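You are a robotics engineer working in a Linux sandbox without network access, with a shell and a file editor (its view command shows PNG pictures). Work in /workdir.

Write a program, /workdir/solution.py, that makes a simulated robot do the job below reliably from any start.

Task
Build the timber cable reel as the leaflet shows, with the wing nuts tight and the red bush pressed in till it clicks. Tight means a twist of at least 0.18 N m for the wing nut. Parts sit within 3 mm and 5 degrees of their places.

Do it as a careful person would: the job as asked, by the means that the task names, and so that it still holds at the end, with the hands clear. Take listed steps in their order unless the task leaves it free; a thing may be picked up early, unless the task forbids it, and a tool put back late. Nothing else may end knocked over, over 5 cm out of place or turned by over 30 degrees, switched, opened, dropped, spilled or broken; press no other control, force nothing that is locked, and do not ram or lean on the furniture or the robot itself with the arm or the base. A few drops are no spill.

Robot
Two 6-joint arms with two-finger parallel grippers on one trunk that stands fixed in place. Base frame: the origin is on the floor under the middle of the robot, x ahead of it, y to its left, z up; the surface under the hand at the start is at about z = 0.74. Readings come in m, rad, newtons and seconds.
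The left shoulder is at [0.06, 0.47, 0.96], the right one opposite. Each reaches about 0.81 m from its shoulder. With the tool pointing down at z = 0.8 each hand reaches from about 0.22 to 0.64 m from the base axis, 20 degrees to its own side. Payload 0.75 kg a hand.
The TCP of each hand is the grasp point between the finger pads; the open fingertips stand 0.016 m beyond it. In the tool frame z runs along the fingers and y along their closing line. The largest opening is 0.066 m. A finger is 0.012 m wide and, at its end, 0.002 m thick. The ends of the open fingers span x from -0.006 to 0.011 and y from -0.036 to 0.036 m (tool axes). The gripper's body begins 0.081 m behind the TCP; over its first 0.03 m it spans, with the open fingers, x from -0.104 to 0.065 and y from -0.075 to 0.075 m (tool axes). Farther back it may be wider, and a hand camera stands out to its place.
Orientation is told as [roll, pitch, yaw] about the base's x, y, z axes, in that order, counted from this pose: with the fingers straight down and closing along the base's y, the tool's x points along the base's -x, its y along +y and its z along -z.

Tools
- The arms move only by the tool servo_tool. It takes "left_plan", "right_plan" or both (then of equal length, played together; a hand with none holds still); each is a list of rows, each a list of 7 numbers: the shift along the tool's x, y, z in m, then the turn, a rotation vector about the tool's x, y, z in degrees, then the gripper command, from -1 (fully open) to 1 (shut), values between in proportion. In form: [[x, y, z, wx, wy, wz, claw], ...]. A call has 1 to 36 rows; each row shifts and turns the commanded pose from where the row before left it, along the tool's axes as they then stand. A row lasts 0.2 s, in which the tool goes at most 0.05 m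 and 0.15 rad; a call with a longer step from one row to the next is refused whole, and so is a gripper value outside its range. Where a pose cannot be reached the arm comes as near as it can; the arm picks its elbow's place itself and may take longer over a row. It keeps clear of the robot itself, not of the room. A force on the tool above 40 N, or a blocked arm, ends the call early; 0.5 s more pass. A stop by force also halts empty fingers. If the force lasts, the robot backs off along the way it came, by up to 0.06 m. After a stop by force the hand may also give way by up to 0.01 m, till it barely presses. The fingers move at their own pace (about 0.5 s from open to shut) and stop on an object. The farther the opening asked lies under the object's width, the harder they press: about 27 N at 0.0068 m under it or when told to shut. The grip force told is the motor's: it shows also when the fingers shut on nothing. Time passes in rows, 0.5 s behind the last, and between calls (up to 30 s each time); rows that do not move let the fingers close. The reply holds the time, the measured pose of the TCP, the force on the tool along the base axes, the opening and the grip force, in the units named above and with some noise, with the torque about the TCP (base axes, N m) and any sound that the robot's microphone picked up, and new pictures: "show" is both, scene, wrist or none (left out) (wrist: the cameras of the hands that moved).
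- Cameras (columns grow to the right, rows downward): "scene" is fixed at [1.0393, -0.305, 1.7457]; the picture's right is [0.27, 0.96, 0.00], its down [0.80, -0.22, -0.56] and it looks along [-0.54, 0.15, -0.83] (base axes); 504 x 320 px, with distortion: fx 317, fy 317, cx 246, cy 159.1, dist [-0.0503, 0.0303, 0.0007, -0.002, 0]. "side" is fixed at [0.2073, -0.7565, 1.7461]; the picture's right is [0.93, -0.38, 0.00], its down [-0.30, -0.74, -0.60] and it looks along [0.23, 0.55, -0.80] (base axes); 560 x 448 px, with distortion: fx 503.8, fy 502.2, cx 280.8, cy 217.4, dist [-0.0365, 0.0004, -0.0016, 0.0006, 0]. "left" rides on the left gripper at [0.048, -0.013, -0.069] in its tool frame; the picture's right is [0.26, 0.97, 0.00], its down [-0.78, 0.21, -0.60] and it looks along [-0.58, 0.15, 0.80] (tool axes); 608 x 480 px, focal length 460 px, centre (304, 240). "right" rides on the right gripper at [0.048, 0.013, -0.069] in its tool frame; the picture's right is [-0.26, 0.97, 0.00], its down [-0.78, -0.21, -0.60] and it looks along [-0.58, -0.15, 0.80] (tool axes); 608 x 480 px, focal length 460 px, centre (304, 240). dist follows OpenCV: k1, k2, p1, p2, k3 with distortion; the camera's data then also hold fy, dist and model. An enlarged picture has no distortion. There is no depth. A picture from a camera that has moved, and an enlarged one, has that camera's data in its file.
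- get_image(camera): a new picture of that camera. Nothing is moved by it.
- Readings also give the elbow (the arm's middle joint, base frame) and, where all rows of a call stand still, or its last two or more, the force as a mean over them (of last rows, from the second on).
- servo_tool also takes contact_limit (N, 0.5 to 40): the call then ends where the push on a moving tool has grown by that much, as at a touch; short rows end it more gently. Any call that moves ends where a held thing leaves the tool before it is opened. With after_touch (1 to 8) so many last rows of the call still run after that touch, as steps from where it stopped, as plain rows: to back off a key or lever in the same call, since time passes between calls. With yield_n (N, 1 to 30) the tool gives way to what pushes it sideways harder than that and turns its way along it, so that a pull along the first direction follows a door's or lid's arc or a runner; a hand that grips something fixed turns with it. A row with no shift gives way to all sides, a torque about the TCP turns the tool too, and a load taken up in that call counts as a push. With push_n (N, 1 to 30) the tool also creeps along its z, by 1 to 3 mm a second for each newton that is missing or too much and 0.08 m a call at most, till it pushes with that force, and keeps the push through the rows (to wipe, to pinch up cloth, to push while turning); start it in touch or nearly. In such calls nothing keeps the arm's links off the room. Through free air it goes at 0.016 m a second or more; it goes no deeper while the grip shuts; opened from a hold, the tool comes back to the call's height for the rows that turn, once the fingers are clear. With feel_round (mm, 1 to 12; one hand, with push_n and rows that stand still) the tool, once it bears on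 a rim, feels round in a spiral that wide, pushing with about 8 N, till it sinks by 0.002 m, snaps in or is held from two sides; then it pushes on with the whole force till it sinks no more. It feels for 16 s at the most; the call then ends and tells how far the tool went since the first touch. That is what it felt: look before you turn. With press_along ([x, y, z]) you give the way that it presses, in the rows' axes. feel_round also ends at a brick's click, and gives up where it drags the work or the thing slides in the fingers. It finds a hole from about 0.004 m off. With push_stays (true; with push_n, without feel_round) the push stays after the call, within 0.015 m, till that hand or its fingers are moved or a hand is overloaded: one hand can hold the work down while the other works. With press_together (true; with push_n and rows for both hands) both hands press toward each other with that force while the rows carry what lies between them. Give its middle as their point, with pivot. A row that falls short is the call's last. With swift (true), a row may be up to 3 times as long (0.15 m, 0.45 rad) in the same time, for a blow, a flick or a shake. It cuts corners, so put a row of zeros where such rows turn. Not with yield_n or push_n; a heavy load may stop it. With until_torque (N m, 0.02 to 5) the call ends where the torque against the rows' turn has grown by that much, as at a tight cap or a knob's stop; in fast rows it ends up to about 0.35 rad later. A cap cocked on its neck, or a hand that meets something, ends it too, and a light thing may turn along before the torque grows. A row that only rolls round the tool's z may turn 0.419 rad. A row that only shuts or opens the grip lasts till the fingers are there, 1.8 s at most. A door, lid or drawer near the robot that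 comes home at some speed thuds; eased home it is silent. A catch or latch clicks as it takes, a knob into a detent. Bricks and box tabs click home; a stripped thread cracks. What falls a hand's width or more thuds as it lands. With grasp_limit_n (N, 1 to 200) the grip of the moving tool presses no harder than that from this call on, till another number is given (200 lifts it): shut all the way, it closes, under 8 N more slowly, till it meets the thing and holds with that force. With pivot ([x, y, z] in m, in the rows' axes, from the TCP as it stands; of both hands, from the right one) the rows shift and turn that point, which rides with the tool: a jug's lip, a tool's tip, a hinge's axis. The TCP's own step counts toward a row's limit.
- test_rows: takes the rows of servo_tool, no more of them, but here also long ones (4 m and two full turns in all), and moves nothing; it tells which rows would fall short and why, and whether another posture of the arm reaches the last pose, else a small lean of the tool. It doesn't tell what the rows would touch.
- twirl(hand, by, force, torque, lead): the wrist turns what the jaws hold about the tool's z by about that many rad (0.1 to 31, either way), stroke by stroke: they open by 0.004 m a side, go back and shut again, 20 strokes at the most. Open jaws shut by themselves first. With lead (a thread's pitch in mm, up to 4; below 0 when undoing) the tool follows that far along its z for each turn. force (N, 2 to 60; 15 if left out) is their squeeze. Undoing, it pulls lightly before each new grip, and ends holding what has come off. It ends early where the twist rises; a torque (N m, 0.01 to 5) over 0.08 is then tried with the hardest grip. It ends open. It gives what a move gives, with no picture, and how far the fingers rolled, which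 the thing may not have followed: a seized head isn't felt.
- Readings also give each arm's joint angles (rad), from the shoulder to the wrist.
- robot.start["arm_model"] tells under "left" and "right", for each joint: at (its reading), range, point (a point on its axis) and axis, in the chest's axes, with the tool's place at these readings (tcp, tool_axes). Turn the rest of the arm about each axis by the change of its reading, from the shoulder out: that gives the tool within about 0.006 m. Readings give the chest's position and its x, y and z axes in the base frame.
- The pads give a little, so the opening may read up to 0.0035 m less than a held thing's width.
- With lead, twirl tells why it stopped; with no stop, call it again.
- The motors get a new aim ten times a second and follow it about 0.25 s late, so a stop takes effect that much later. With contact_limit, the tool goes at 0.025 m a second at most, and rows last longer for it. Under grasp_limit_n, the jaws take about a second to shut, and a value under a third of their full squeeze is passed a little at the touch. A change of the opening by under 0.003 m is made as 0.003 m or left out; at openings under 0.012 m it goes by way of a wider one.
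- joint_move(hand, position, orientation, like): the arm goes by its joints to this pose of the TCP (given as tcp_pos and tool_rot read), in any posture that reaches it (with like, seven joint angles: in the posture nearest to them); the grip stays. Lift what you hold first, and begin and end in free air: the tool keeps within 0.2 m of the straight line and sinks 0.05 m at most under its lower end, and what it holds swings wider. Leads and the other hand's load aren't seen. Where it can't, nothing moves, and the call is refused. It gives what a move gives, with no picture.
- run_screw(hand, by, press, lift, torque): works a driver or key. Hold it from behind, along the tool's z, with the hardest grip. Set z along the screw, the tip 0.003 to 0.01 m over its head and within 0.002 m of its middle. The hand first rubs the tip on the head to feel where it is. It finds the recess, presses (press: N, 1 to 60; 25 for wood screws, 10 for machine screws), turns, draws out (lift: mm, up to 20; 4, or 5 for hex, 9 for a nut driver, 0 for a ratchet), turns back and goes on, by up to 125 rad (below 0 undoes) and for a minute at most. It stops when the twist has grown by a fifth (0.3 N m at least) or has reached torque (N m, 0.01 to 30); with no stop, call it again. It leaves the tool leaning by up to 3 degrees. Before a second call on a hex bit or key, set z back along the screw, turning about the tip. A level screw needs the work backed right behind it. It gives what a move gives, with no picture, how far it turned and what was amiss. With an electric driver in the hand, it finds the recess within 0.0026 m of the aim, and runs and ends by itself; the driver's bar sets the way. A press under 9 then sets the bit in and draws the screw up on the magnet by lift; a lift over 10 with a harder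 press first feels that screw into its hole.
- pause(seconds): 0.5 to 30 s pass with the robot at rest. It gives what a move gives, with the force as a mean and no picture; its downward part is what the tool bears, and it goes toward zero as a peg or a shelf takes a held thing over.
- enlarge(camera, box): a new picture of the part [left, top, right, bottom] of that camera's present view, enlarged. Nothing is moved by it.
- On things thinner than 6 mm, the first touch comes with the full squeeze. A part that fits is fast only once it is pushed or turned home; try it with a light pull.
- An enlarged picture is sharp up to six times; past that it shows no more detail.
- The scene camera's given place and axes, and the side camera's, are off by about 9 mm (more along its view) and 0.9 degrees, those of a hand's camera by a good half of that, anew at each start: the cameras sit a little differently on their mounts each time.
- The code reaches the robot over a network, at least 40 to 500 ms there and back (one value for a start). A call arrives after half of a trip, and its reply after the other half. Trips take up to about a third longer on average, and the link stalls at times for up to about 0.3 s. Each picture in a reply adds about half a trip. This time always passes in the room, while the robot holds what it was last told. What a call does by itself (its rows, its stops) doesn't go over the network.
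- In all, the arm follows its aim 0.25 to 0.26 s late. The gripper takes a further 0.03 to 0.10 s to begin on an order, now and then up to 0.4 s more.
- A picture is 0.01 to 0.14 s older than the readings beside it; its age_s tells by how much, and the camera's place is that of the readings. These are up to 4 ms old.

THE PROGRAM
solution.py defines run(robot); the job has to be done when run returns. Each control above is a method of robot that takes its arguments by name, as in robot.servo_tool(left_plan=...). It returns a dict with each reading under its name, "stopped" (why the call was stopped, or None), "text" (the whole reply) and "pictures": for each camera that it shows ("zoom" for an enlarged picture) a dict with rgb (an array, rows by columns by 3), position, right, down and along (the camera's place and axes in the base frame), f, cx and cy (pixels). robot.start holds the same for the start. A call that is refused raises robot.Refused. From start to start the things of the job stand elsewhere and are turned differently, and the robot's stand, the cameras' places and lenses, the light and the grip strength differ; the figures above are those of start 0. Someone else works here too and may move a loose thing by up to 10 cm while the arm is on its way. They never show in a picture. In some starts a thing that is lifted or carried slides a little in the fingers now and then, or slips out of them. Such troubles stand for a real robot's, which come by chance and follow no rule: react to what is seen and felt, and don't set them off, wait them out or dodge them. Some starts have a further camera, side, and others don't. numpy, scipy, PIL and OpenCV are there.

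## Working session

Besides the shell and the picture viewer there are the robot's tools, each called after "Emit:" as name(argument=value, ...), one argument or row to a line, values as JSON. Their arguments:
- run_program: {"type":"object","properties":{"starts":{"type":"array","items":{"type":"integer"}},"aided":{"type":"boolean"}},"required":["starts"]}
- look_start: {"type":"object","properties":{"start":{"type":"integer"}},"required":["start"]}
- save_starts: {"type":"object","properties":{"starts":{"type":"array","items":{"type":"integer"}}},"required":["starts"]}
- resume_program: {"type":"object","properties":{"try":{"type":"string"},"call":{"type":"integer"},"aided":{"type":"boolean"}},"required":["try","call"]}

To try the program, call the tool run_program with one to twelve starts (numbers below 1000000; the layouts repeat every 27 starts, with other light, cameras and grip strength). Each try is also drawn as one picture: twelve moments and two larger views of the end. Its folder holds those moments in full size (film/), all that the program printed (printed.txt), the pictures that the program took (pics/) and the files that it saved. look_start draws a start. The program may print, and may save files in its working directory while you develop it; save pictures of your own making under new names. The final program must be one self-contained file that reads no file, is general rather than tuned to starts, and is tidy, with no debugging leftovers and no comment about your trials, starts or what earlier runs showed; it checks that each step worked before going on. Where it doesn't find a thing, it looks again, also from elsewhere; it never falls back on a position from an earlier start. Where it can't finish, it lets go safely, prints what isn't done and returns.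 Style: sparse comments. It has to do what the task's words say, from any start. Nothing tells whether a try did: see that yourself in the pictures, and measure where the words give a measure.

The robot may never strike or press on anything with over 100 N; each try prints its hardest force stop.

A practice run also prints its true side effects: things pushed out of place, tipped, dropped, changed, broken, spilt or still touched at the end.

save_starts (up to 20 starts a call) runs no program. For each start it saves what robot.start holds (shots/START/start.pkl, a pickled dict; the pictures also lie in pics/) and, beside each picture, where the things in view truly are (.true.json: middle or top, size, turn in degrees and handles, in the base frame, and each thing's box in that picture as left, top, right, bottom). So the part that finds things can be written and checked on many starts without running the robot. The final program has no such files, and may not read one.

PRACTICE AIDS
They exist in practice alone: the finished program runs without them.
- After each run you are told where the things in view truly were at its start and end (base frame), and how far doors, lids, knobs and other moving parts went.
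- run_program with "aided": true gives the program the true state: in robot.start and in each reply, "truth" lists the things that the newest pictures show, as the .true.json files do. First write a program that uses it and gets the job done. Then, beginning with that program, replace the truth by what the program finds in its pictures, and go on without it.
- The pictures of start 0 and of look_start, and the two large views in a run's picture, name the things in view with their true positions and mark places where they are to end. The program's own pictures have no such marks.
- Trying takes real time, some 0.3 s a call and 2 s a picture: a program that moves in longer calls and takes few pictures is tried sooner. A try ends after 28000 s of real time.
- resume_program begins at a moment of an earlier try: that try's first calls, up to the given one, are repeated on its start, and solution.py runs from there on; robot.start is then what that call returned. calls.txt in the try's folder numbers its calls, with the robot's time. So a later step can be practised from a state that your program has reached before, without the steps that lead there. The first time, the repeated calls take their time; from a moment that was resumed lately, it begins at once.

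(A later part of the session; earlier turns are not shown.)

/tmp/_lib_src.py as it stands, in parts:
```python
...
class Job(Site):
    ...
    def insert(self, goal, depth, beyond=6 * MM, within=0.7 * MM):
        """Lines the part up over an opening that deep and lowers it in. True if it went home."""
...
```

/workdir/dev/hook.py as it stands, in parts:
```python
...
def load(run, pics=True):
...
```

Emit:
run_program(
  starts=[0,20,22,25],
  aided=true,
)

```text
start 0: the program ran to its end; ended at 202 s after 68 calls; force stops 0; side effects: none; picture: runs/012_start0/film.png
truly, at the start (base frame, m): lower flange middle [0.445, -0.088, 0.803], turned -9.0 degrees; spindle tube middle [0.594, -0.295, 0.797], turned -57.0 degrees; upper flange middle [0.575, -0.482, 0.756], turned -167.0 degrees; stave middle [0.485, 0.107, 0.796], turned -90.0 degrees; stave middle [0.485, 0.159, 0.796], turned -90.0 degrees; stave middle [0.485, 0.211, 0.796], turned -90.0 degrees; stave middle [0.485, 0.263, 0.796], turned -90.0 degrees; stave middle [0.58, 0.107, 0.796], turned -90.0 degrees; stave middle [0.58, 0.159, 0.796], turned -90.0 degrees; stave middle [0.58, 0.211, 0.796], turned -90.0 degrees; stave middle [0.58, 0.263, 0.796], turned -90.0 degrees; thick washer middle [0.325, 0.095, 0.758], turned -90.0 degrees; thick washer middle [0.325, 0.155, 0.758], turned -90.0 degrees; thick washer middle [0.325, 0.215, 0.758], turned -90.0 degrees; thick washer middle [0.325, 0.275, 0.758], turned -90.0 degrees; wing nut middle [0.301, 0.355, 0.748], turned 60.0 degrees
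truly, at the end (base frame, m): lower flange middle [0.4, -0.172, 0.803], turned 5.0 degrees; spindle tube middle [0.59, -0.295, 0.797], turned -54.0 degrees; upper flange middle [0.575, -0.482, 0.756], turned -167.0 degrees; stave middle [0.485, 0.107, 0.796], turned -90.0 degrees; stave middle [0.485, 0.159, 0.796], turned -90.0 degrees; stave middle [0.485, 0.211, 0.796], turned -90.0 degrees; stave middle [0.485, 0.263, 0.796], turned -90.0 degrees; stave middle [0.58, 0.107, 0.796], turned -90.0 degrees; stave middle [0.58, 0.159, 0.796], turned -90.0 degrees; stave middle [0.58, 0.211, 0.796], turned -90.0 degrees; stave middle [0.58, 0.263, 0.796], turned -90.0 degrees; thick washer middle [0.325, 0.095, 0.758], turned -90.0 degrees; thick washer middle [0.325, 0.155, 0.758], turned -90.0 degrees; thick washer middle [0.325, 0.215, 0.758], turned -90.0 degrees; thick washer middle [0.325, 0.275, 0.758], turned -90.0 degrees; wing nut middle [0.301, 0.355, 0.748], turned 60.0 degrees
t @ inv(arm.held), offset), rest=1, show='wrist')
    ~~~~~~~^^^^^^^^^^^^^^^^^^^^^^^^^^^^^^^^^^^^^^^^^^^^^^^^^^^^^^^^^^^^^^^^^^^^^^^^^^^^
  File "solution.py", line 1247, in go
    raise Trouble('the %s arm was stopped on its way' % arm.side)
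<run_path>.Trouble: the right arm was stopped on its way

built 0 calls 68 pics 41 cpu 35 clock 202.1

start 20: the program ran to its end; ended at 627 s after 288 calls; force stops 0; side effects: none; picture: runs/012_start20/film.png
truly, at the start (base frame, m): lower flange middle [0.316, -0.107, 0.803], turned -8.0 degrees; spindle tube middle [0.499, -0.197, 0.797], turned -65.0 degrees; upper flange middle [0.401, -0.438, 0.756], turned -100.0 degrees; stave middle [0.385, 0.107, 0.796], turned -90.0 degrees; stave middle [0.385, 0.159, 0.796], turned -90.0 degrees; stave middle [0.385, 0.211, 0.796], turned -90.0 degrees; stave middle [0.385, 0.263, 0.796], turned -90.0 degrees; stave middle [0.48, 0.107, 0.796], turned -90.0 degrees; stave middle [0.48, 0.159, 0.796], turned -90.0 degrees; stave middle [0.48, 0.211, 0.796], turned -90.0 degrees; stave middle [0.48, 0.263, 0.796], turned -90.0 degrees; thick washer middle [0.225, 0.095, 0.758], turned -90.0 degrees; thick washer middle [0.225, 0.155, 0.758], turned -90.0 degrees; thick washer middle [0.225, 0.215, 0.758], turned -90.0 degrees; thick washer middle [0.225, 0.275, 0.758], turned -90.0 degrees; wing nut middle [0.588, 0.158, 0.748], turned -103.0 degrees
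truly, at the end (base frame, m): lower flange middle [0.316, -0.107, 0.803], turned -7.0 degrees; spindle tube middle [0.316, -0.107, 0.804], turned -76.0 degrees; upper flange middle [0.401, -0.438, 0.756], turned -100.0 degrees; stave middle [0.333, -0.176, 0.797], turned -75.0 degrees; stave middle [0.378, -0.143, 0.797], turned -30.0 degrees; stave middle [0.352, -0.044, 0.797], turned 59.0 degrees; stave middle [0.385, 0.263, 0.796], turned -90.0 degrees; stave middle [0.386, -0.089, 0.797], turned 14.0 degrees; stave middle [0.297, -0.036, 0.797], turned 105.0 degrees; stave middle [0.48, 0.211, 0.796], turned -90.0 degrees; stave middle [0.48, 0.263, 0.796], turned -90.0 degrees; thick washer middle [0.225, 0.095, 0.758], turned -90.0 degrees; thick washer middle [0.225, 0.155, 0.758], turned -90.0 degrees; thick washer middle [0.225, 0.215, 0.758], turned -90.0 degrees; thick washer middle [0.225, 0.275, 0.758], turned -90.0 degrees; wing nut middle [0.588, 0.158, 0.748], turned -103.0 degrees
eat(kind))
    ~~~^^^^^^^^^^^^^^^^^^^^^^
  File "solution.py", line 1748, in fit_stave
    self.leave(seat, 4 * MM)
    ~~~~~~~~~~^^^^^^^^^^^^^^
  File "solution.py", line 1734, in leave
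    raise Trouble('the %s is not in its seat' % part.kind.name)
<run_path>.Trouble: the stave is not in its seat

built 5 calls 288 pics 78 cpu 71 clock 626.3

start 22: the program ran to its end; ended at 117 s after 32 calls; force stops 0; side effects: none; picture: runs/012_start22/film.png
truly, at the start (base frame, m): lower flange middle [0.496, -0.094, 0.803], turned 96.0 degrees; spindle tube middle [0.611, -0.276, 0.797], turned -66.0 degrees; upper flange middle [0.403, -0.486, 0.756], turned 87.0 degrees; stave middle [0.485, 0.107, 0.796], turned -90.0 degrees; stave middle [0.485, 0.159, 0.796], turned -90.0 degrees; stave middle [0.485, 0.211, 0.796], turned -90.0 degrees; stave middle [0.485, 0.263, 0.796], turned -90.0 degrees; stave middle [0.58, 0.107, 0.796], turned -90.0 degrees; stave middle [0.58, 0.159, 0.796], turned -90.0 degrees; stave middle [0.58, 0.211, 0.796], turned -90.0 degrees; stave middle [0.58, 0.263, 0.796], turned -90.0 degrees; thick washer middle [0.325, 0.095, 0.758], turned -90.0 degrees; thick washer middle [0.325, 0.155, 0.758], turned -90.0 degrees; thick washer middle [0.325, 0.215, 0.758], turned -90.0 degrees; thick washer middle [0.325, 0.275, 0.758], turned -90.0 degrees; wing nut middle [0.505, 0.384, 0.748], turned 53.0 degrees
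truly, at the end (base frame, m): lower flange middle [0.496, -0.094, 0.803], turned 96.0 degrees; spindle tube middle [0.611, -0.276, 0.797], turned -66.0 degrees; upper flange middle [0.403, -0.486, 0.756], turned 87.0 degrees; stave middle [0.485, 0.107, 0.796], turned -90.0 degrees; stave middle [0.485, 0.159, 0.796], turned -90.0 degrees; stave middle [0.485, 0.211, 0.796], turned -90.0 degrees; stave middle [0.485, 0.263, 0.796], turned -90.0 degrees; stave middle [0.58, 0.107, 0.796], turned -90.0 degrees; stave middle [0.58, 0.159, 0.796], turned -90.0 degrees; stave middle [0.58, 0.211, 0.796], turned -90.0 degrees; stave middle [0.58, 0.263, 0.796], turned -90.0 degrees; thick washer middle [0.325, 0.095, 0.758], turned -90.0 degrees; thick washer middle [0.325, 0.155, 0.758], turned -90.0 degrees; thick washer middle [0.325, 0.215, 0.758], turned -90.0 degrees; thick washer middle [0.325, 0.275, 0.758], turned -90.0 degrees; wing nut middle [0.505, 0.384, 0.748], turned 53.0 degrees
tion.py", line 1482, in calibrate
    self.go(arm, arm.true(q), rest=1, show='wrist')
    ~~~~~~~^^^^^^^^^^^^^^^^^^^^^^^^^^^^^^^^^^^^^^^^
  File "solution.py", line 1247, in go
    raise Trouble('the %s arm was stopped on its way' % arm.side)
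<run_path>.Trouble: the right arm was stopped on its way

built 0 calls 32 pics 32 cpu 10 clock 116.7

start 25: the program ran to its end; ended at 392 s after 171 calls; force stops 0; side effects: none; picture: runs/012_start25/film.png
truly, at the start (base frame, m): lower flange middle [0.505, 0.029, 0.803], turned -90.0 degrees; spindle tube middle [0.517, -0.128, 0.797], turned -77.0 degrees; upper flange middle [0.448, -0.378, 0.756], turned -26.0 degrees; stave middle [0.485, 0.207, 0.796], turned -90.0 degrees; stave middle [0.485, 0.259, 0.796], turned -90.0 degrees; stave middle [0.485, 0.311, 0.796], turned -90.0 degrees; stave middle [0.485, 0.363, 0.796], turned -90.0 degrees; stave middle [0.58, 0.207, 0.796], turned -90.0 degrees; stave middle [0.58, 0.259, 0.796], turned -90.0 degrees; stave middle [0.58, 0.311, 0.796], turned -90.0 degrees; stave middle [0.58, 0.363, 0.796], turned -90.0 degrees; thick washer middle [0.325, 0.195, 0.758], turned -90.0 degrees; thick washer middle [0.325, 0.255, 0.758], turned -90.0 degrees; thick washer middle [0.325, 0.315, 0.758], turned -90.0 degrees; thick washer middle [0.325, 0.375, 0.758], turned -90.0 degrees; wing nut middle [0.455, 0.454, 0.748], turned 59.0 degrees
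truly, at the end (base frame, m): lower flange middle [0.377, -0.13, 0.803], turned -93.0 degrees; spindle tube middle [0.378, -0.13, 0.804], turned -79.0 degrees; upper flange middle [0.448, -0.378, 0.756], turned -26.0 degrees; stave middle [0.403, -0.198, 0.797], turned -70.0 degrees; stave middle [0.485, 0.259, 0.796], turned -90.0 degrees; stave middle [0.485, 0.311, 0.796], turned -90.0 degrees; stave middle [0.485, 0.363, 0.796], turned -90.0 degrees; stave middle [0.58, 0.207, 0.796], turned -90.0 degrees; stave middle [0.58, 0.259, 0.796], turned -90.0 degrees; stave middle [0.58, 0.311, 0.796], turned -90.0 degrees; stave middle [0.58, 0.363, 0.796], turned -90.0 degrees; thick washer middle [0.325, 0.195, 0.758], turned -90.0 degrees; thick washer middle [0.325, 0.255, 0.758], turned -90.0 degrees; thick washer middle [0.325, 0.315, 0.758], turned -90.0 degrees; thick washer middle [0.325, 0.375, 0.758], turned -90.0 degrees; wing nut middle [0.455, 0.454, 0.748], turned 59.0 degrees
eat(kind))
    ~~~^^^^^^^^^^^^^^^^^^^^^^
  File "solution.py", line 1748, in fit_stave
    self.leave(seat, 4 * MM)
    ~~~~~~~~~~^^^^^^^^^^^^^^
  File "solution.py", line 1734, in leave
    raise Trouble('the %s is not in its seat' % part.kind.name)
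<run_path>.Trouble: the stave is not in its seat

built 1 calls 171 pics 54 cpu 42 clock 392.3
```

```bash
cd /workdir; cut -c1-200 runs/012_start20/dbg.txt | grep -v found | head -150; python3 - <<'E'
import sys; sys.path.insert(0,'/workdir/dev')
from hook import load
for r in('012_start0','012_start22'):
    L=load(r); print(r,L[-1][3]['stopped'],L[-1][3]['text'][:600])
E
```

```text
0 0 === step 0 cpu 1 pics 4
5 11 first sight [ 0.3 -0.1  0.7] 0.8760147094726562
6 18   station 0.81 544 [ 17.9  -9.7   9.   54.9  15.9 -29.6]
7 22   station 0.79 553 [-1.8 -1.5  1.4  6.7 -0.5  9.1]
8 25   station 0.85 496 [-0.6  0.   0.1  2.   2.   2.6]
9 29   station 0.89 527 [-2.6  0.1 -1.2 -1.7 -1.6  1.9]
10 34   station 0.89 523 [0.6 0.4 0.  6.9 0.4 0.7]
11 37   station 0.81 534 [ 0.4  0.2 -0.2  5.6  0.9  0.4]
12 40   station 0.83 544 [-0.  -0.9 -0.9  6.7  0.7 -1.3]
13 45   station 0.83 546 [0.9 0.5 0.4 1.  7.7 2.7]
13 45 calibrated right 9 [1.6 1.5 2.1 1.9 0.7 1.2 1.3 2.2 2.4] [  0.1   6.7  -2.9 -58.8  21.1  -9.    3.8   0.7  -3.3   5.8   7.   -0.4  -0.    1.3   1.7   2.7] [ 317.8 -113.3  740. ]
21 74   station 0.89 539 [ -7.2  10.5  -9.5  20.2  -7.1 -13. ]
22 78   station 0.89 513 [ 0.6  6.1 -5.5  9.4 -4.8  7.3]
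23 80   station 0.91 531 [-0.6 -0.4  0.6 -0.  -1.8  1.9]
24 86   station 0.88 524 [-0.3  6.5 -2.7 -0.8 -7.9  2.4]
25 89   station 0.91 485 [ 0.6 -0.4 -0.4 -5.1 -3.6  1.6]
26 94   station 0.9 493 [ 0.3  0.  -0.4 -7.  -8.2  6.7]
27 100   station 0.87 531 [ 0.6  0.  -0.  -0.6 -7.3  6.4]
28 102   station 0.9 589 [-0.7  0.  -0.7  0.8 -4.2  2.7]
28 102 calibrated left 8 [1.1 2.9 1.7 2.6 2.1 2.2 1.7 1.5] [ -5.3   9.4 -20.8 -10.5 -10.1 -16.5   3.   -2.1  -1.    0.4  -5.2  -0.7  -1.1  -2.7  -4.5   3.3] [ 317.6 -113.2  740. ]
47 187 rack [437.3 178.1 740. ] -0.6543489257972238 -0.20590424599167448
47 187 === step 0 cpu 62 pics 47
47 187 fetch tube 0.01
47 187 pick right tube [ 501.8 -207.4  740. ] tilt 0 q [0.5 0.7 1.2 0.1 1.2 0. ]
48 203   see tube 0.82 118 [-2.2 -0.5 -1.5 -0.   5.8  0. ]
49 204   settle 0 [-0.6 -0.4 -0.2  1.2  3.7 -3.6]
51 206   settle 1 [-0.3  1.   1.1  0.3  0.3  6.9]
52 208   grip 25.3 32.9 [ 0.3 -1.  -1.1 -0.3 -0.3 -6.9]
54 214   held [0.87, 0.87] 91 [-0.   0.1 -0.5 -9.8 -2.9 -0.1]
54 214   reel 0.91 195 [ 0.3 -0.3 -0.   1.7  4.   3.1]
58 218   settle 3 [-0.3 -0.3 -0.2 -0.   1.2 -2.6]
59 220   insert [  6.7   8.6   8.6  33.7 -22.8   3.5]
61 223   held [0.85, 0.6] 89 [-0.   0.1 -0.8 23.3 41.4 -1.4]
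61 223   reel 0.91 189 [-0.3 -0.1  0.1  0.8  4.7 -0.9]
68 230   settle 6 [-0.3  0.5  1.9 -4.9 -4.6  2.1]
69 232   insert [ 1.4  1.2 -0.   7.4 -5.1 -2.2]
72 236   see tube 0.96 119 [-0.1 -0.1  0.3  2.7  6.4  0. ]
72 236   reel 0.92 289 [ 0.3  0.2  0.2  2.8  3.7 -1.2]
72 236   left [-0.3 -0.3  0.1 -0.1  2.7  1.2]
72 236 === step 1 cpu 63 pics 51
72 236 fetch stave inf
72 236 shift stave [('right', np.float64(2.92)), ('left', np.float64(0.8))]
72 236 pick left stave [389.5  98.2 746. ] tilt 0 q [-0.8  0.6  1.4  0.   1.2 -0.8]
74 244   see stave 0.82 92 [-1.4  2.3  4.4 -2.1 -8.5 25.5]
77 247   settle 2 [-0.4 -0.5  0.7 -3.5  0.8 -5.2]
82 252   settle 4 [ 1.5 -1.7  1.3 -6.7 -7.1 -5.3]
83 254   grip 15.2 32.8 [-1.5  1.6 -1.4  6.7  7.1  5.3]
84 255 set left [214.  10. 740.] q [-1.2  0.6  1.5  0.   1.1  2.4]
86 264   held [0.89, 0.85] 72 [ 0.8 -1.1 -1.2  7.7 -2.8  6.7]
87 266   settle 0 [ 0.1 -0.7 -0.3 -3.2  3.4  6.7]
88 267   touch 3.0 [ 0.2 -1.   3.6 -4.6 -6.6  5.5]
90 270 === step 1 cpu 64 pics 53
90 270 fetch stave 0.49
90 270 pick right stave [214.6   8.8 740. ] tilt 15 q [1.1 0.6 1.4 0.4 1.1 1.5]
92 281   see stave 0.92 68 [-0.9  0.9  7.5 -0.4 -2.3  4.4]
96 285   settle 3 [-0.3 -1.1  0.9  2.3  5.8  2.3]
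98 287   settle 1 [-0.   0.6  0.8  3.4  7.7 -3.1]
99 288   grip 15.2 32.9 [-0.  -0.5 -0.8 -3.4 -7.7  3.1]
102 300   held [0.78, 0.65] 66 [-2.8  0.8  2.7 -3.1 10.5  7. ]
102 300   reel 0.95 99 [-1.   0.6  0.5  7.1  4.3  0.6]
108 306   settle 5 [-0.4  0.5 -1.2  2.8  2.3  5.1]
109 308   insert [  9.    7.1   9.4  21.  -30.1   0.5]
111 311   held [0.87, 0.36] 65 [ -0.5  -0.    0.6 -20.3 -58.2 -16.6]
111 311   reel 0.91 108 [ 0.2 -0.2  0.6  6.6  5.2 -2.4]
113 314   settle 1 [ 0.5 -0.2  1.1 -2.5  1.8 -0. ]
114 316   insert [  1.    1.3   0.6   5.7 -11.9   4. ]
117 320   see stave 0.93 122 [-0.3 -0.5  1.7  3.5  4.2  7.4]
117 320   reel 0.9 230 [ 0.3 -0.1  0.5  4.4  4.4  2. ]
117 320   left [-0.8 -0.3  1.6 -0.9 -0.2  5.4]
117 320 === step 2 cpu 65 pics 57
117 320 fetch stave inf
117 320 shift stave [('right', np.float64(3.11)), ('left', np.float64(0.8))]
117 320 pick left stave [388.2 152.  746. ] tilt 0 q [-0.8  0.5  1.6  0.   1.1 -0.7]
119 330   see stave 0.91 91 [ 0.5  0.8  0.7 -0.2 -0.8  1. ]
123 334   settle 3 [-0.3  1.8 -0.5 12.2  2.   6.7]
125 337   settle 1 [ 0.6  0.1  1.1 -0.7  7.2 -0.6]
126 338   grip 15.2 33.1 [-0.7 -0.2 -1.1  0.7 -7.2  0.6]
127 339 set left [214.  10. 740.] q [-1.2  0.6  1.5  0.   1.1  2.4]
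129 348   held [0.85, 0.85] 67 [ 0.3 -0.3  0.8 -1.1 -0.5 -7.3]
130 349   settle 0 [-0.1  1.2  1.7  2.1  3.6  3. ]
132 352   touch 7.0 [-0.4 -2.3 -1.2 -8.1 -5.9 -6.7]
134 355 === step 2 cpu 65 pics 59
134 355 fetch stave 0.56
134 355 pick right stave [213.9   7.3 740. ] tilt 15 q [ 1.4  0.7  1.3 -0.2  1.2 -1.1]
136 366   see stave 0.88 127 [ 1.7 -0.1  7.8  1.6 -1.8 -5.3]
138 368   settle 1 [-0.7 -0.5  2.4 -2.2 -1.3  2.5]
142 372   settle 3 [-0.4  1.1  1.1 -0.2 -3.1 -2.4]
143 374   grip 15.2 32.8 [ 0.4 -1.2 -1.1  0.2  3.1  2.4]
145 381   held [0.74, 0.56] 94 [ -1.3  -0.5   4.6   7.3 -17.9  -4.9]
145 381   reel 0.9 79 [-0.2 -0.9 -0.2  3.1  4.6  0.7]
150 387   settle 4 [-0.5  0.   0.2 -3.8 -2.1 -6. ]
151 389   insert [ 0.9  1.3  1.2  6.7 -3.7  2.9]
154 393   see stave 0.83 117 [ 0.   0.3  1.2 10.6  9.5 -4.8]
154 393   reel 0.94 141 [0.4 0.1 0.  4.1 5.  0.4]
154 393   left [-0.2 -0.2  1.6  6.5  4.6 -5.2]
154 393 === step 3 cpu 66 pics 62
154 393 fetch stave inf
154 393 shift stave [('right', np.float64(2.82)), ('left', np.float64(0.79))]
154 393 pick left stave [484.   97.1 746. ] tilt 0 q [-0.7  0.9  0.9  0.   1.4 -0.7]
156 401   see stave 0.84 86 [-0.8  3.2  2.  -2.8 -4.3 12.8]
160 405   settle 3 [-0.8 -0.8 -1.6 -0.7  1.3 -4.6]
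165 410   settle 4 [-0.3  0.6 -2.   5.1  3.4  7.1]
166 411   grip 15.2 32.9 [ 0.3 -0.5  2.1 -5.1 -3.4 -7.1]
167 413 set left [216.  12. 740.] q [-1.2  0.6  1.5  0.   1.1  2.4]
169 422   held [0.82, 0.82] 65 [ 0.2 -0.4  0.7 -8.8 -0.5 -5.3]
172 425   settle 2 [ 0.7 -1.4  1.6 -4.6  0.8  2.2]
174 427   touch 7.0 [  0.6  -1.4  -1.2 -12.8  -6.6   2.3]
176 430 === step 3 cpu 67 pics 64
176 430 fetch stave 0.66
176 430 pick right stave [216.9  10.  740. ] tilt 15 q [1.1 0.6 1.4 0.4 1.1 1.5]
178 441   see stave 0.9 101 [ 1.4  0.4  2.4  4.5  3.6 -2.5]
182 445   settle 3 [0.5 0.8 1.7 4.1 2.3 2.9]
184 447   settle 1 [1.2 0.5 1.  0.  1.6 2.4]
185 449   grip 15.0 32.8 [-1.2 -0.5 -1.  -0.  -1.6 -2.4]
187 455   held [0.94, 0.87] 64 [ 0.1  0.8  0.2  1.4  1.8 -3.1]
187 455   reel 0.97 103 [-0.   0.4 -0.   4.5  7.  -1.4]
194 462   settle 6 [0.2 0.9 0.2 2.  5.4 3.1]
195 464   insert [  1.5   0.9   1.1   8.8  -2.5 -10.3]
198 468   see stave 0.86 90 [ 1.  -1.   2.3 -0.6  2.6 -4.7]
198 468   reel 0.95 151 [-0.1 -0.1  0.2  5.6  6.6  3. ]
198 468   left [ 0.8 -0.8  2.5 -6.2 -4.  -7.7]
198 468 === step 4 cpu 68 pics 67
198 468 fetch stave inf
198 468 shift stave [('right', inf), ('left', np.float64(0.8))]
198 468 pick left stave [388.6 203.6 746. ] tilt 0 q [-0.7  0.4  1.8  0.   1.  -0.7]
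200 477   see stave 0.82 84 [ 0.7  1.4  4.5  0.5 -5.8  5.3]
203 480   settle 2 [ 1.  -0.1  1.5  3.2 -8.8 -2.8]
204 481   settle 0 [-0.1 -0.7 -1.4  4.3  5.1 -2.1]
205 482   grip 15.0 33.0 [ 0.1  0.7  1.5 -4.3 -5.1  2.1]
206 484 set left [214.  10. 740.] q [-1.2  0.6  1.5  0.   1.1  2.4]
208 493   held [0.91, 0.82] 63 [ 0.5 -1.  -0.2 -5.7 -4.9  3.6]
209 494   settle 0 [-1.1  1.2 -0.3  1.2  2.3  5. ]
210 496   touch 3.0 [  0.9  -3.    3.6 -11.7  -6.2   5.3]
212 499 === step 4 cpu 68 pics 69
212 499 fetch stave 0.4
212 499 pick right stave [215.2   6.4 740. ] tilt 15 q [ 1.4  0.7  1.3 -0.2  1.2 -1.2]
214 510   see stave 0.9 126 [ 0.6  0.6  6.7  5.2  1.2 -1.1]
218 514   settle 3 [-1.5  1.3  1.6  1.1 -2.  -0.7]
223 519   settle 4 [ 0.   0.3 -1.2  1.3  4.5  0.6]
224 521   grip 15.0 33.3 [-0.  -0.3  1.2 -1.3 -4.5 -0.6]
226 526   held [0.86, 0.49] 90 [ -0.1   0.6  -0.    5.4  -5.9 -14. ]
226 526   reel 0.92 79 [ 1.1  0.4  0.1  2.9  3.3 -4.8]
231 532   settle 4 [  0.1  -0.6  -0.  -12.   -2.    0.3]
232 534   insert [  2.6   2.5   4.6   8.3 -13.4   3.1]
234 536   held [0.88, 0.47] 90 [ -0.6  -0.4   2.  -10.7  -4.    7.2]
234 536   reel 0.96 73 [ 0.  -0.1  0.1  1.1  2.5 -4.3]
241 543   settle 6 [-0.  -0.1 -0.8 -1.9 -4.3 -4.4]
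242 545   insert [  4.6   7.   11.4  25.2 -20.7  14.3]
247 550   settle 3 [-0.6  0.3 -0.1 -2.2 -3.1 -5. ]
248 552   insert [ 0.6  1.6  2.5  7.1 -3.4 -3.6]
012_start0 stopped in row 4 (right hand): the held thing left the tool; the commanded pose is now the measured one clock: 202.1
left_tcp_pos: [0.2626, 0.5015, 1.033]
left_tool_rot: [0.054, -0.07, -0.337]
left_contact_force: [0.1, 0.0, 0.1]
left_wrist_torque: [-0.01, -0.03, -0.03]
left_width: 0.066
left_grasp_force: 0.0
left_joint angles: [-0.14, -0.571, 0.0, 2.183, -0.016, 1.442, -0.473]
left_elbow: [-0.0512, 0.4552, 1.2449]
right_tcp_pos: [0.5961, -0.2915, 0.95]
right_tool_rot: [0.005, -0.002, 0.548]
right_contact_force: [16.0, 5.4, 2.8]
right_wrist_torque: [-0.06, 0.24, -0.01]
right_width: 0.0
right_grasp_force: 20.6
right_joint angles: [0.319, 0.873, 0.0, 0.555, 0.007, 1.714, -0.229]
right_elbow: [0.314
012_start22 None clock: 116.7
left_tcp_pos: [0.2578, 0.4983, 1.0303]
left_tool_rot: [-0.009, -0.01, -0.297]
left_contact_force: [0.6, -0.1, 0.6]
left_wrist_torque: [-0.04, 0.01, 0.01]
left_width: 0.0659
left_grasp_force: 0.1
left_joint angles: [-0.152, -0.531, 0.0, 2.164, 0.01, 1.503, -0.452]
left_elbow: [-0.04, 0.455, 1.249]
right_tcp_pos: [0.4775, -0.2744, 1.1043]
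right_tool_rot: [0.356, -0.271, 1.494]
right_contact_force: [-16.0, -4.0, -7.1]
right_wrist_torque: [0.13, -0.1, -0.07]
right_width: 0.0659
right_grasp_force: 0.1
right_joint angles: [0.283, 0.649, 0.0, 0.501, 0.454, 2.196, -1.03]
right_elbow: [0.2
```

```bash
cd /workdir; cut -c1-200 runs/012_start20/dbg.txt | grep -v found | sed -n '150,190p'; echo; grep -v -e station runs/012_start25/dbg.txt | cut -c1-200| head -150;  python3 - <<'E'
import sys; sys.path.insert(0,'/workdir/dev')
from hook import load
for r in('012_start22',):
    L=load(r); print(r,L[-1][3]['stopped'],L[-1][3]['text'][600:])
E
grep -e station -e calib -e first runs/012_start22/dbg.txt; tail -30 runs/012_start0/dbg.txt | head -16
```

```text
248 552   insert [ 0.6  1.6  2.5  7.1 -3.4 -3.6]
251 556   see stave 0.89 112 [ 0.3 -0.4  1.5  6.3  4.9 -5.6]
251 556   reel 0.99 131 [0.3 0.2 0.3 3.  1.7 5.3]
251 556   left [  0.5  -0.9   1.    3.2   3.2 -11. ]
251 556 === step 5 cpu 69 pics 73
251 556 fetch stave inf
251 556 shift stave [('right', inf), ('left', np.float64(0.8))]
251 556 pick left stave [486.2 152.6 746. ] tilt 0 q [-0.6  0.8  1.2  0.   1.3 -0.6]
253 565   see stave 0.91 81 [ -2.1  -0.4   1.9  -2.7  -4.1 -13.7]
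257 570   settle 3 [-0.4 -0.  -1.1  3.2 -2.2  7.2]
261 574   settle 3 [ 0.7 -0.5  0.7  0.2 -2.3 -2.1]
262 575   grip 15.0 33.2 [-0.6  0.5 -0.7 -0.2  2.3  2.1]
263 577 set left [214.   8. 740.] q [-1.2  0.6  1.5  0.   1.1  2.4]
265 585   held [0.9, 0.9] 67 [ 0.3 -0.2  0.9 11.3 -0.2 -4.1]
266 587   settle 0 [ 0.8 -0.1  0.4 -2.9  1.4 -1.9]
268 589   touch 7.0 [ 0.1 -2.  -1.2 -9.4 -4.6 -2.8]
270 592 === step 5 cpu 70 pics 75
270 592 fetch stave 0.59
270 592 pick right stave [214.4   5.6 740. ] tilt 15 q [1.1 0.6 1.4 0.4 1.1 1.5]
272 603   see stave 0.9 78 [ 0.6  0.4  6.9 -1.5 -6.   1.6]
276 607   settle 3 [-0.2 -0.9 -0.1 -5.9  3.6  2.4]
277 608   settle 0 [-0.2  0.  -0.6 -7.6  5.9 -7.1]
278 610   grip 15.2 33.1 [ 0.2 -0.1  0.6  7.6 -5.9  7.1]
280 615   held [0.65, 0.81] 67 [-2.3 -0.1  4.7  5.4 16.7 -1.4]
280 615   reel 0.97 88 [-0.2  0.1  0.2  2.8  3.7  0.8]
284 620   settle 3 [-0.   0.2 -1.2  0.6  5.3  9. ]
285 622   insert [ 0.   1.   0.5  9.9 -0.8 -9.6]
288 626   see stave 0.84 99 [  1.2   1.    6.2   7.7  -4.7 -14.8]
288 626   reel 0.92 161 [ 0.1 -0.   0.   2.2  4.   2.1]
288 626   left [  0.8   0.8   5.9   5.5  -8.7 -16.9]
288 626 Traceback (most recent call last):
  File "solution.py", line 1846, in run
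    while job.step(): pass
          ~~~~~~~~^^
  File "solution.py", line 1840, in stepped
    return step()
  File "solution.py", line 1766, in step
    fit(self.next_seat(kind))
    ~~~^^^^^^^^^^^^^^^^^^^^^^
  File "solution.py", line 1748, in fit_stave
    self.leave(seat, 4 * MM)

0 0 === step 0 cpu 1 pics 4
5 11 first sight [0.5 0.  0.7] 0.9361294507980347
13 51 calibrated right 9 [0.5 0.8 1.1 0.8 1.2 1.  0.6 1.1 1.1] [ -0.1   5.9  -8.8  -7.1 -35.2 -34.9  -2.9   0.5  -5.9  -2.1  -6.3  -1.8  -0.   -0.    1.2   1.7] [515.  29. 740.]
28 115 calibrated left 8 [0.9 2.8 1.9 2.  1.7 1.6 2.1 0.9] [ 13.3  10.3 -18.3 -19.   -5.8 -46.5  -0.3  -0.9   5.6  -5.7 -10.   -1.9  -1.    0.5  -6.2   0.6] [514.8  29.2 740. ]
34 134   found tube 0.96 [ 525.7 -130.   797. ] 0 True
34 134   found stave 0.96 [586.5 260.7 796. ] 0 True
34 134   found stave 0.9 [492.6 312.4 796. ] 0 True
34 134   found stave 0.85 [490.4 259.3 796. ] 0 True
34 134   found stave 0.84 [586.5 311.8 796. ] 0 True
34 134   found stave 0.82 [586.7 363.7 796. ] 0 True
34 134   found stave 0.81 [490.7 207.4 796. ] 0 True
34 134   found stave 0.8 [585.6 207.4 796. ] 0 True
34 134   found stave 0.79 [491.1 362.1 796. ] 0 True
34 134   found upper flange 0.38 [ 457.1 -378.7  755.8] 0 True
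34 134   found washer 0.71 [332.6 374.6 758. ] 0 True
34 134   found washer 0.68 [332.9 314.4 758. ] 0 True
34 134   found washer 0.68 [333.  193.1 758. ] 0 True
34 134   found washer 0.68 [332.8 254.3 758. ] 0 True
34 134   found wing nut 0.75 [306.    3.9 751. ] 1 True
34 134   found wing nut 0.73 [ 422.3 -165.2  751. ] 1 True
34 134   found wing nut 0.62 [463.1 454.5 751. ] 1 True
34 134   found wing nut 0.57 [598.4 473.1 751. ] 1 True
34 134   found bush 0.98 [345.3 -76.  747.2] 0 True
34 134 rack [538.6 285.5 740. ] 0.06121937092893099 -0.20576165380150543
34 134 === step 0 cpu 33 pics 35
34 134 site 4.145280252843914 [ 0.4 -0.1  0.7]
34 134 shift tube [('right', np.float64(0.01)), ('left', inf)]
34 134 pick right tube [ 525.7 -130.   740. ] tilt 0 q [0.6 1.  0.7 0.  1.5 0.1]
36 159   see tube 0.78 122 [ 0.4  0.9  0.7 -1.6  0.5  0. ]
38 161   settle 1 [ 0.5  0.2  2.4  5.1 -0.5  1.2]
39 162   settle 0 [-0.1  0.1  0.7  3.8 -0.1  1. ]
40 164   grip 24.8 33.1 [ 0.1 -0.  -0.7 -3.8  0.1 -1. ]
41 165 set right [ 440. -596.  740.] q [-0.3  0.3  1.8  0.   1.  -0.8]
42 169   held [0.9, 0.35] 84 [ 0.1  0.1  0.7 -6.4 -5.6 -0.1]
43 171   settle 0 [-0.   0.8 -0.  -6.5  5.4  0. ]
45 173   touch 7.0 [  2.   -0.6  -0.6  -3.9 -14.8  -4.5]
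47 176 === step 0 cpu 34 pics 37
47 176 site 3.845280252843915 [ 0.4 -0.1  0.7]
47 176 shift wing nut [('right', inf), ('right', np.float64(2.07)), ('left', inf), ('left', np.float64(2.07))]
47 176 pick right wing nut [296.2   0.1 748. ] tilt 90 q [1.1 0.9 1.1 0.  1.1 0.7]
48 182   see wing nut 0.86 118 [ -0.2   1.    1.3   5.1   2.8 -13.4]
52 187   settle 3 [-0.5 -0.8  0.3 -0.4 -3.8  2.5]
55 190   settle 2 [ 0.3  0.4  1.4 -7.2  6.3  0.3]
56 191   grip 32.5 33.0 [-0.4 -0.5 -1.4  7.2 -6.3 -0.3]
57 192 set right [ 538.  -544.5  748. ] q [-0.1  0.7  1.5  0.   0.9 -1.7]
58 197   held [0.86, 0.85] 108 [ 0.6  0.1  0.7  0.2  3.8 -7.1]
61 200   settle 2 [ 2.9 -0.6  4.3  3.4 -8.8  6.3]
63 202   touch 7.0 [ 1.5  0.5 -0.4 -2.3 -7.3 -5.5]
65 205 === step 0 cpu 36 pics 39
65 205 site 3.1606396545563324 [ 0.4 -0.1  0.7]
65 205 shift wing nut [('right', np.float64(2.53)), ('right', np.float64(2.28)), ('left', inf), ('left', inf)]
65 205 pick right wing nut [ 424.9 -175.4  748. ] tilt 90 q [ 0.7  0.7  1.5  0.   0.9 -1.1]
66 209   see wing nut 0.85 132 [ 2.7 -0.9  1.4 -1.4 11.6 20.8]
67 211   settle 0 [0.7 0.4 1.8 4.6 2.6 1.9]
68 212   settle 0 [-0.7 -0.2  0.7 -4.2 -1.5 -0.2]
69 213   grip 32.5 33.1 [ 0.7  0.2 -0.7  4.2  1.5  0.2]
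70 214 set right [ 551.4 -586.6  748. ] q [-0.3  0.8  1.4  0.   1.   2.1]
72 224   held [0.82, 0.82] 107 [-0.1  0.1  1.  -0.3  3.7 12.7]
73 225   settle 0 [-0.4 -0.2  2.6 -5.7  0.1 -0.9]
76 229   touch 11.0 [-0.2 -2.3 -4.  -1.1  0.   0.1]
78 231 === step 0 cpu 37 pics 41
78 231 site 2.8606396545563326 [ 0.4 -0.1  0.7]
78 231 shift bush [('right', np.float64(0.46)), ('left', np.float64(0.2))]
78 231 pick left bush [345.3 -76.  740. ] tilt 15 q [-1.1  1.   1.   0.   0.9  0. ]
80 243   see bush 0.92 99 [-1.   3.   1.6 -3.9 -3.3  0. ]
84 247   settle 3 [ 0.1  0.1  1.1 -2.4 -2.9 -1.3]
89 252   settle 4 [-0.5 -0.7  0.6 -6.8 -5.1 -1.3]
90 254   grip 35.9 32.6 [ 0.5  0.7 -0.6  6.8  5.1  1.3]
91 255 set left [444. 582. 740.] q [ 0.4  0.5  2.  -0.4  0.7  1.8]
92 262   held [0.85, 0.87] 76 [-1.  -0.  -0.2 -2.4 -8.9  1. ]
95 265   settle 2 [ 0.2  2.5  1.4 -0.6  0.3  5.1]
96 266   touch 3.0 [  2.8   0.3   0.5   4.  -10.7  -2.3]
98 269 === step 0 cpu 38 pics 43
98 269 site 2.560639654556333 [ 0.4 -0.1  0.7]
100 277   reel 0.94 275 [ 0.1 -0.6 -0.1  0.3 -1.  -1. ]
103 280   settle 2 [0.  0.8 2.8 0.9 1.7 1.8]
104 282 drag [-131.4 -158.1    0. ] 0.0071
108 292   reel 0.86 280 [  2.5  -1.8  -0.2   2.    1.5 -30.9]
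108 292 === step 0 cpu 39 pics 45
108 292 fetch tube 0.04
108 292 pick right tube [ 442.8 -596.8  740. ] tilt 0 q [-0.3  0.4  1.8  0.   1.   0.2]
109 296   see tube 0.8 119 [-2.5  0.4 -0.2  3.2  2.8 -0. ]
112 299   settle 2 [ 1.   0.3  1.1 -4.  -2.6  4.3]
114 301   settle 1 [ 0.2 -0.2 -0.   5.2  3.2 -0.1]
115 302   grip 24.8 32.7 [-0.2  0.3  0.1 -5.2 -3.2  0.1]
117 310   held [0.86, 0.86] 86 [-0.1  0.   0.3 -3.3 -4.3  0. ]
117 310   reel 0.94 170 [ -0.5   0.2  -0.1  -0.    1.2 -16.2]
124 316   settle 6 [ 0.1  0.5  0.1 -2.7  2.4 -1.9]
125 318   insert [ 2.1  1.9  0.   8.7 -6.3 -3.9]
128 323   see tube 0.93 118 [0.8 1.1 0.2 0.3 2.7 0. ]
128 323   reel 0.94 271 [ 0.5  0.4  0.   0.2  1.2 -3. ]
128 323   left [0.3 0.7 0.2 0.2 1.5 3. ]
128 323 === step 1 cpu 40 pics 48
128 323 fetch stave inf
128 323 shift stave [('left', np.float64(1.19))]
128 323 pick left stave [490.7 207.4 746. ] tilt 0 q [-0.6  0.7  1.3  0.   1.2 -0.5]
130 330   see stave 0.83 70 [ 1.  -0.5  4.3  1.   0.4  1.3]
131 332   settle 0 [-0.1 -0.6  1.6 -8.9 -3.1 -3.7]
135 336   settle 3 [ 0.8  0.1  0.9 -0.3 -8.2 -3.1]
136 337   grip 15.1 32.4 [-0.8 -0.1 -0.9  0.3  8.2  3.1]
137 338 set left [328.  44. 740.] q [-1.   0.6  1.4  0.   1.1 -2.5]
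138 343   held [0.65, 0.74] 59 [ 0.2 -0.5  2.7 -8.8  0.5  8.7]
139 344   settle 0 [-0.6 -0.1  0.2  1.6  3.6  2. ]
140 345   touch 3.0 [ 0.6 -1.6  1.3 -6.5 -2.5  1.3]
142 348 === step 1 cpu 41 pics 50
142 348 fetch stave 1.15
142 348 pick right stave [328.7  42.1 740. ] tilt 15 q [ 1.   0.8  1.2  0.2  1.  -0.6]
144 356   see stave 0.86 103 [ 1.4  1.5  0.3 -0.5 10.  -0.1]
148 361   settle 3 [-1.1  0.1  0.3  2.7  0.7  6.3]
151 364   settle 2 [0.4 0.6 1.8 4.8 8.1 6.9]
152 365   grip 15.1 33.1 [-0.4 -0.5 -1.8 -4.8 -8.1 -6.9]
154 371   held [0.72, 0.74] 50 [  0.6  -0.6  -0.7 -16.1   7.4   0.4]
154 371   reel 0.96 82 [ 0.2 -0.3 -0.5 -0.9  1.2  0.2]
157 375   settle 2 [ 0.4 -0.7  0.5  2.6 -0.1 -1. ]
158 377   insert [  7.4   6.    7.8  10.3 -27.1  14.2]
160 379   held [0.79, 0.82] 51 [ -0.8  -0.3   1.   13.   13.4 -11.6]
160 379   reel 0.96 84 [ 1.5  0.9 -0.5 -0.7  2.1 10. ]
167 386   settle 6 [0.7 0.4 1.3 3.  2.1 5.5]
168 388   insert [  2.3   0.8   0.2  -2.9 -14.4   5.8]
171 392   see stave 0.88 91 [-2.3 -0.4  5.4 -7.   4.6 -1.2]
171 392   reel 0.93 98 [ 0.4 -0.2 -0.7 -0.9 -0.3 -0.1]
171 392   left [-2.4  0.1  6.  -6.1  5.  -1.1]
171 392 Traceback (most recent call last):
  File "solution.py", line 1846, in run
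    while job.step(): pass
          ~~~~~~~~^^
  File "solution.py", line 1840, in stepped
    return step()
  File "solution.py", line 1766, in step
    fit(self.next_seat(kind))
    ~~~^^^^^^^^^^^^^^^^^^^^^^
  File "solution.py", line 1748, in fit_stave
    self.leave(seat, 4 * MM)
    ~~~~~~~~~~^^^^^^^^^^^^^^
  File "solution.py", line 1734, in leave
    raise Trouble('the %s is not in its seat' % part.kind.name)
<run_path>.Trouble: the stave is not in its seat

012_start22 None 799, -0.406, 1.1629]
right hand out of reach, approached as far as the arm can: row 8 (row 8: joint 5 at its end (1 is at the shoulder); short by 0.02 m and 0.14 rad)
right joints allow a turn about the tool's z of: [4.014, -1.92]
chest position: [0.0001, -0.0, 0.9599]
chest axes: [[1.0, 0.0, 0.0], [0.0, 1.0, 0.0], [0.0, 0.0, 1.0]]
5 10 first sight [ 0.5 -0.1  0.7] 0.8015007376670837
6 13   station 0.76 542 [ -0.5 -19.2 -15.3  61.4  65.7 -12.7]
7 18   station 0.76 525 [ 5.   2.9  7.  35.6 32.2 24.4]
8 20   station 0.7 595 [-1.2  0.9  0.9 27.  30.3 19.8]
9 26   station 0.73 569 [-0.8 -0.3  0.2  3.3  1.1 -1.3]
10 32   station 0.77 530 [ 0.7 -0.4 -0.1  1.2  1.1  1.3]
11 38   station 0.76 569 [ 0.2  0.3 -0.1  4.2 -0.6  1.2]
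16 48 first sight [ 0.5 -0.1  0.7] 0.7629892230033875
17 55   station 0.74 554 [ 0.5 -0.5 -0.   0.   0.4  0. ]
18 57   station 0.72 580 [ 0.5 -0.2  1.2  4.7 -3.   3. ]
19 63   station 0.73 572 [-1.3  0.  -0.2  1.9  2.9 -2.5]
20 70   station 0.76 555 [ 1.1 -0.   0.6  4.2 -0.4 -0.2]
21 76   station 0.77 539 [-0.3  0.1 -0.6  3.4  1.7 -0.5]
26 86 first sight [ 0.5 -0.1  0.7] 0.7662411332130432
27 93   station 0.72 563 [-0.1  0.1  0.1  2.8 -0.2 -0.5]
28 95   station 0.73 577 [ 0.9 -0.4  1.2  3.  -1.5  0.6]
29 101   station 0.73 573 [-0.9 -0.7 -0.6  0.6  2.2 -1.3]
30 108   station 0.77 557 [ 1.4  0.5  1.   2.1 -2.9  1.3]
31 114   station 0.77 540 [-0.2 -0.2 -0.6  2.6  2.3  0.1]
    self.calibrate()
  File "solution.py", line 1482, in calibrate
55 182 drag [-34.8 -94.7   0. ] 0.0073
59 189   reel 0.66 319 [-8.5 10.8  0.1 -1.2 -1.3 27.2]
59 189 === step 0 cpu 35 pics 39
59 189 fetch tube 0.0
59 189 pick right tube [ 591.5 -297.   740. ] tilt 0 q [ 0.3  0.9  0.9  0.   1.4 -0.2]
60 192   see tube 0.78 118 [-1.   0.  -0.2 -2.2  7.4  0. ]
62 195   settle 1 [ -0.4  -1.1   0.4 -10.   -1.6   0.4]
65 198   settle 2 [-0.8 -0.2  0.   7.3  0.8  0.2]
66 199   grip 25.3 27.1 [ 0.8  0.3 -0.  -7.3 -0.8 -0.2]
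68 202 Traceback (most recent call last):
  File "solution.py", line 1846, in run
    while job.step(): pass
          ~~~~~~~~^^
  File "solution.py", line 1840, in stepped
    return step()
  File "solution.py", line 1766, in step
```

```bash
cd /workdir; cat > dev/sn.py <<'E'
import sys,glob,cv2,numpy as np
run=sys.argv[1]; ims=[]
for a in sys.argv[2:]:
    for f in sorted(glob.glob(f'/workdir/runs/{run}/snaps/{int(a.split("_")[0]):04d}_{a.split("_")[1] if "_" in a else "*"}.jpg')): ims.append(cv2.imread(f))
n=len(ims); c=1 if n==1 else 2 if n<=4 else 3
if n>1: ims=[cv2.resize(i,None,fx=.8 if n<=4 else .6,fy=.8 if n<=4 else .6,interpolation=cv2.INTER_AREA) for i in ims]
while len(ims)%c: ims.append(ims[0]*0)
cv2.imwrite('/workdir/v/a.png',np.vstack([np.hstack(ims[i:i+c]) for i in range(0,len(ims),c)]))
E
python3 dev/sn.py 012_start20 54 92 102 117
```

```text
(no output)
```

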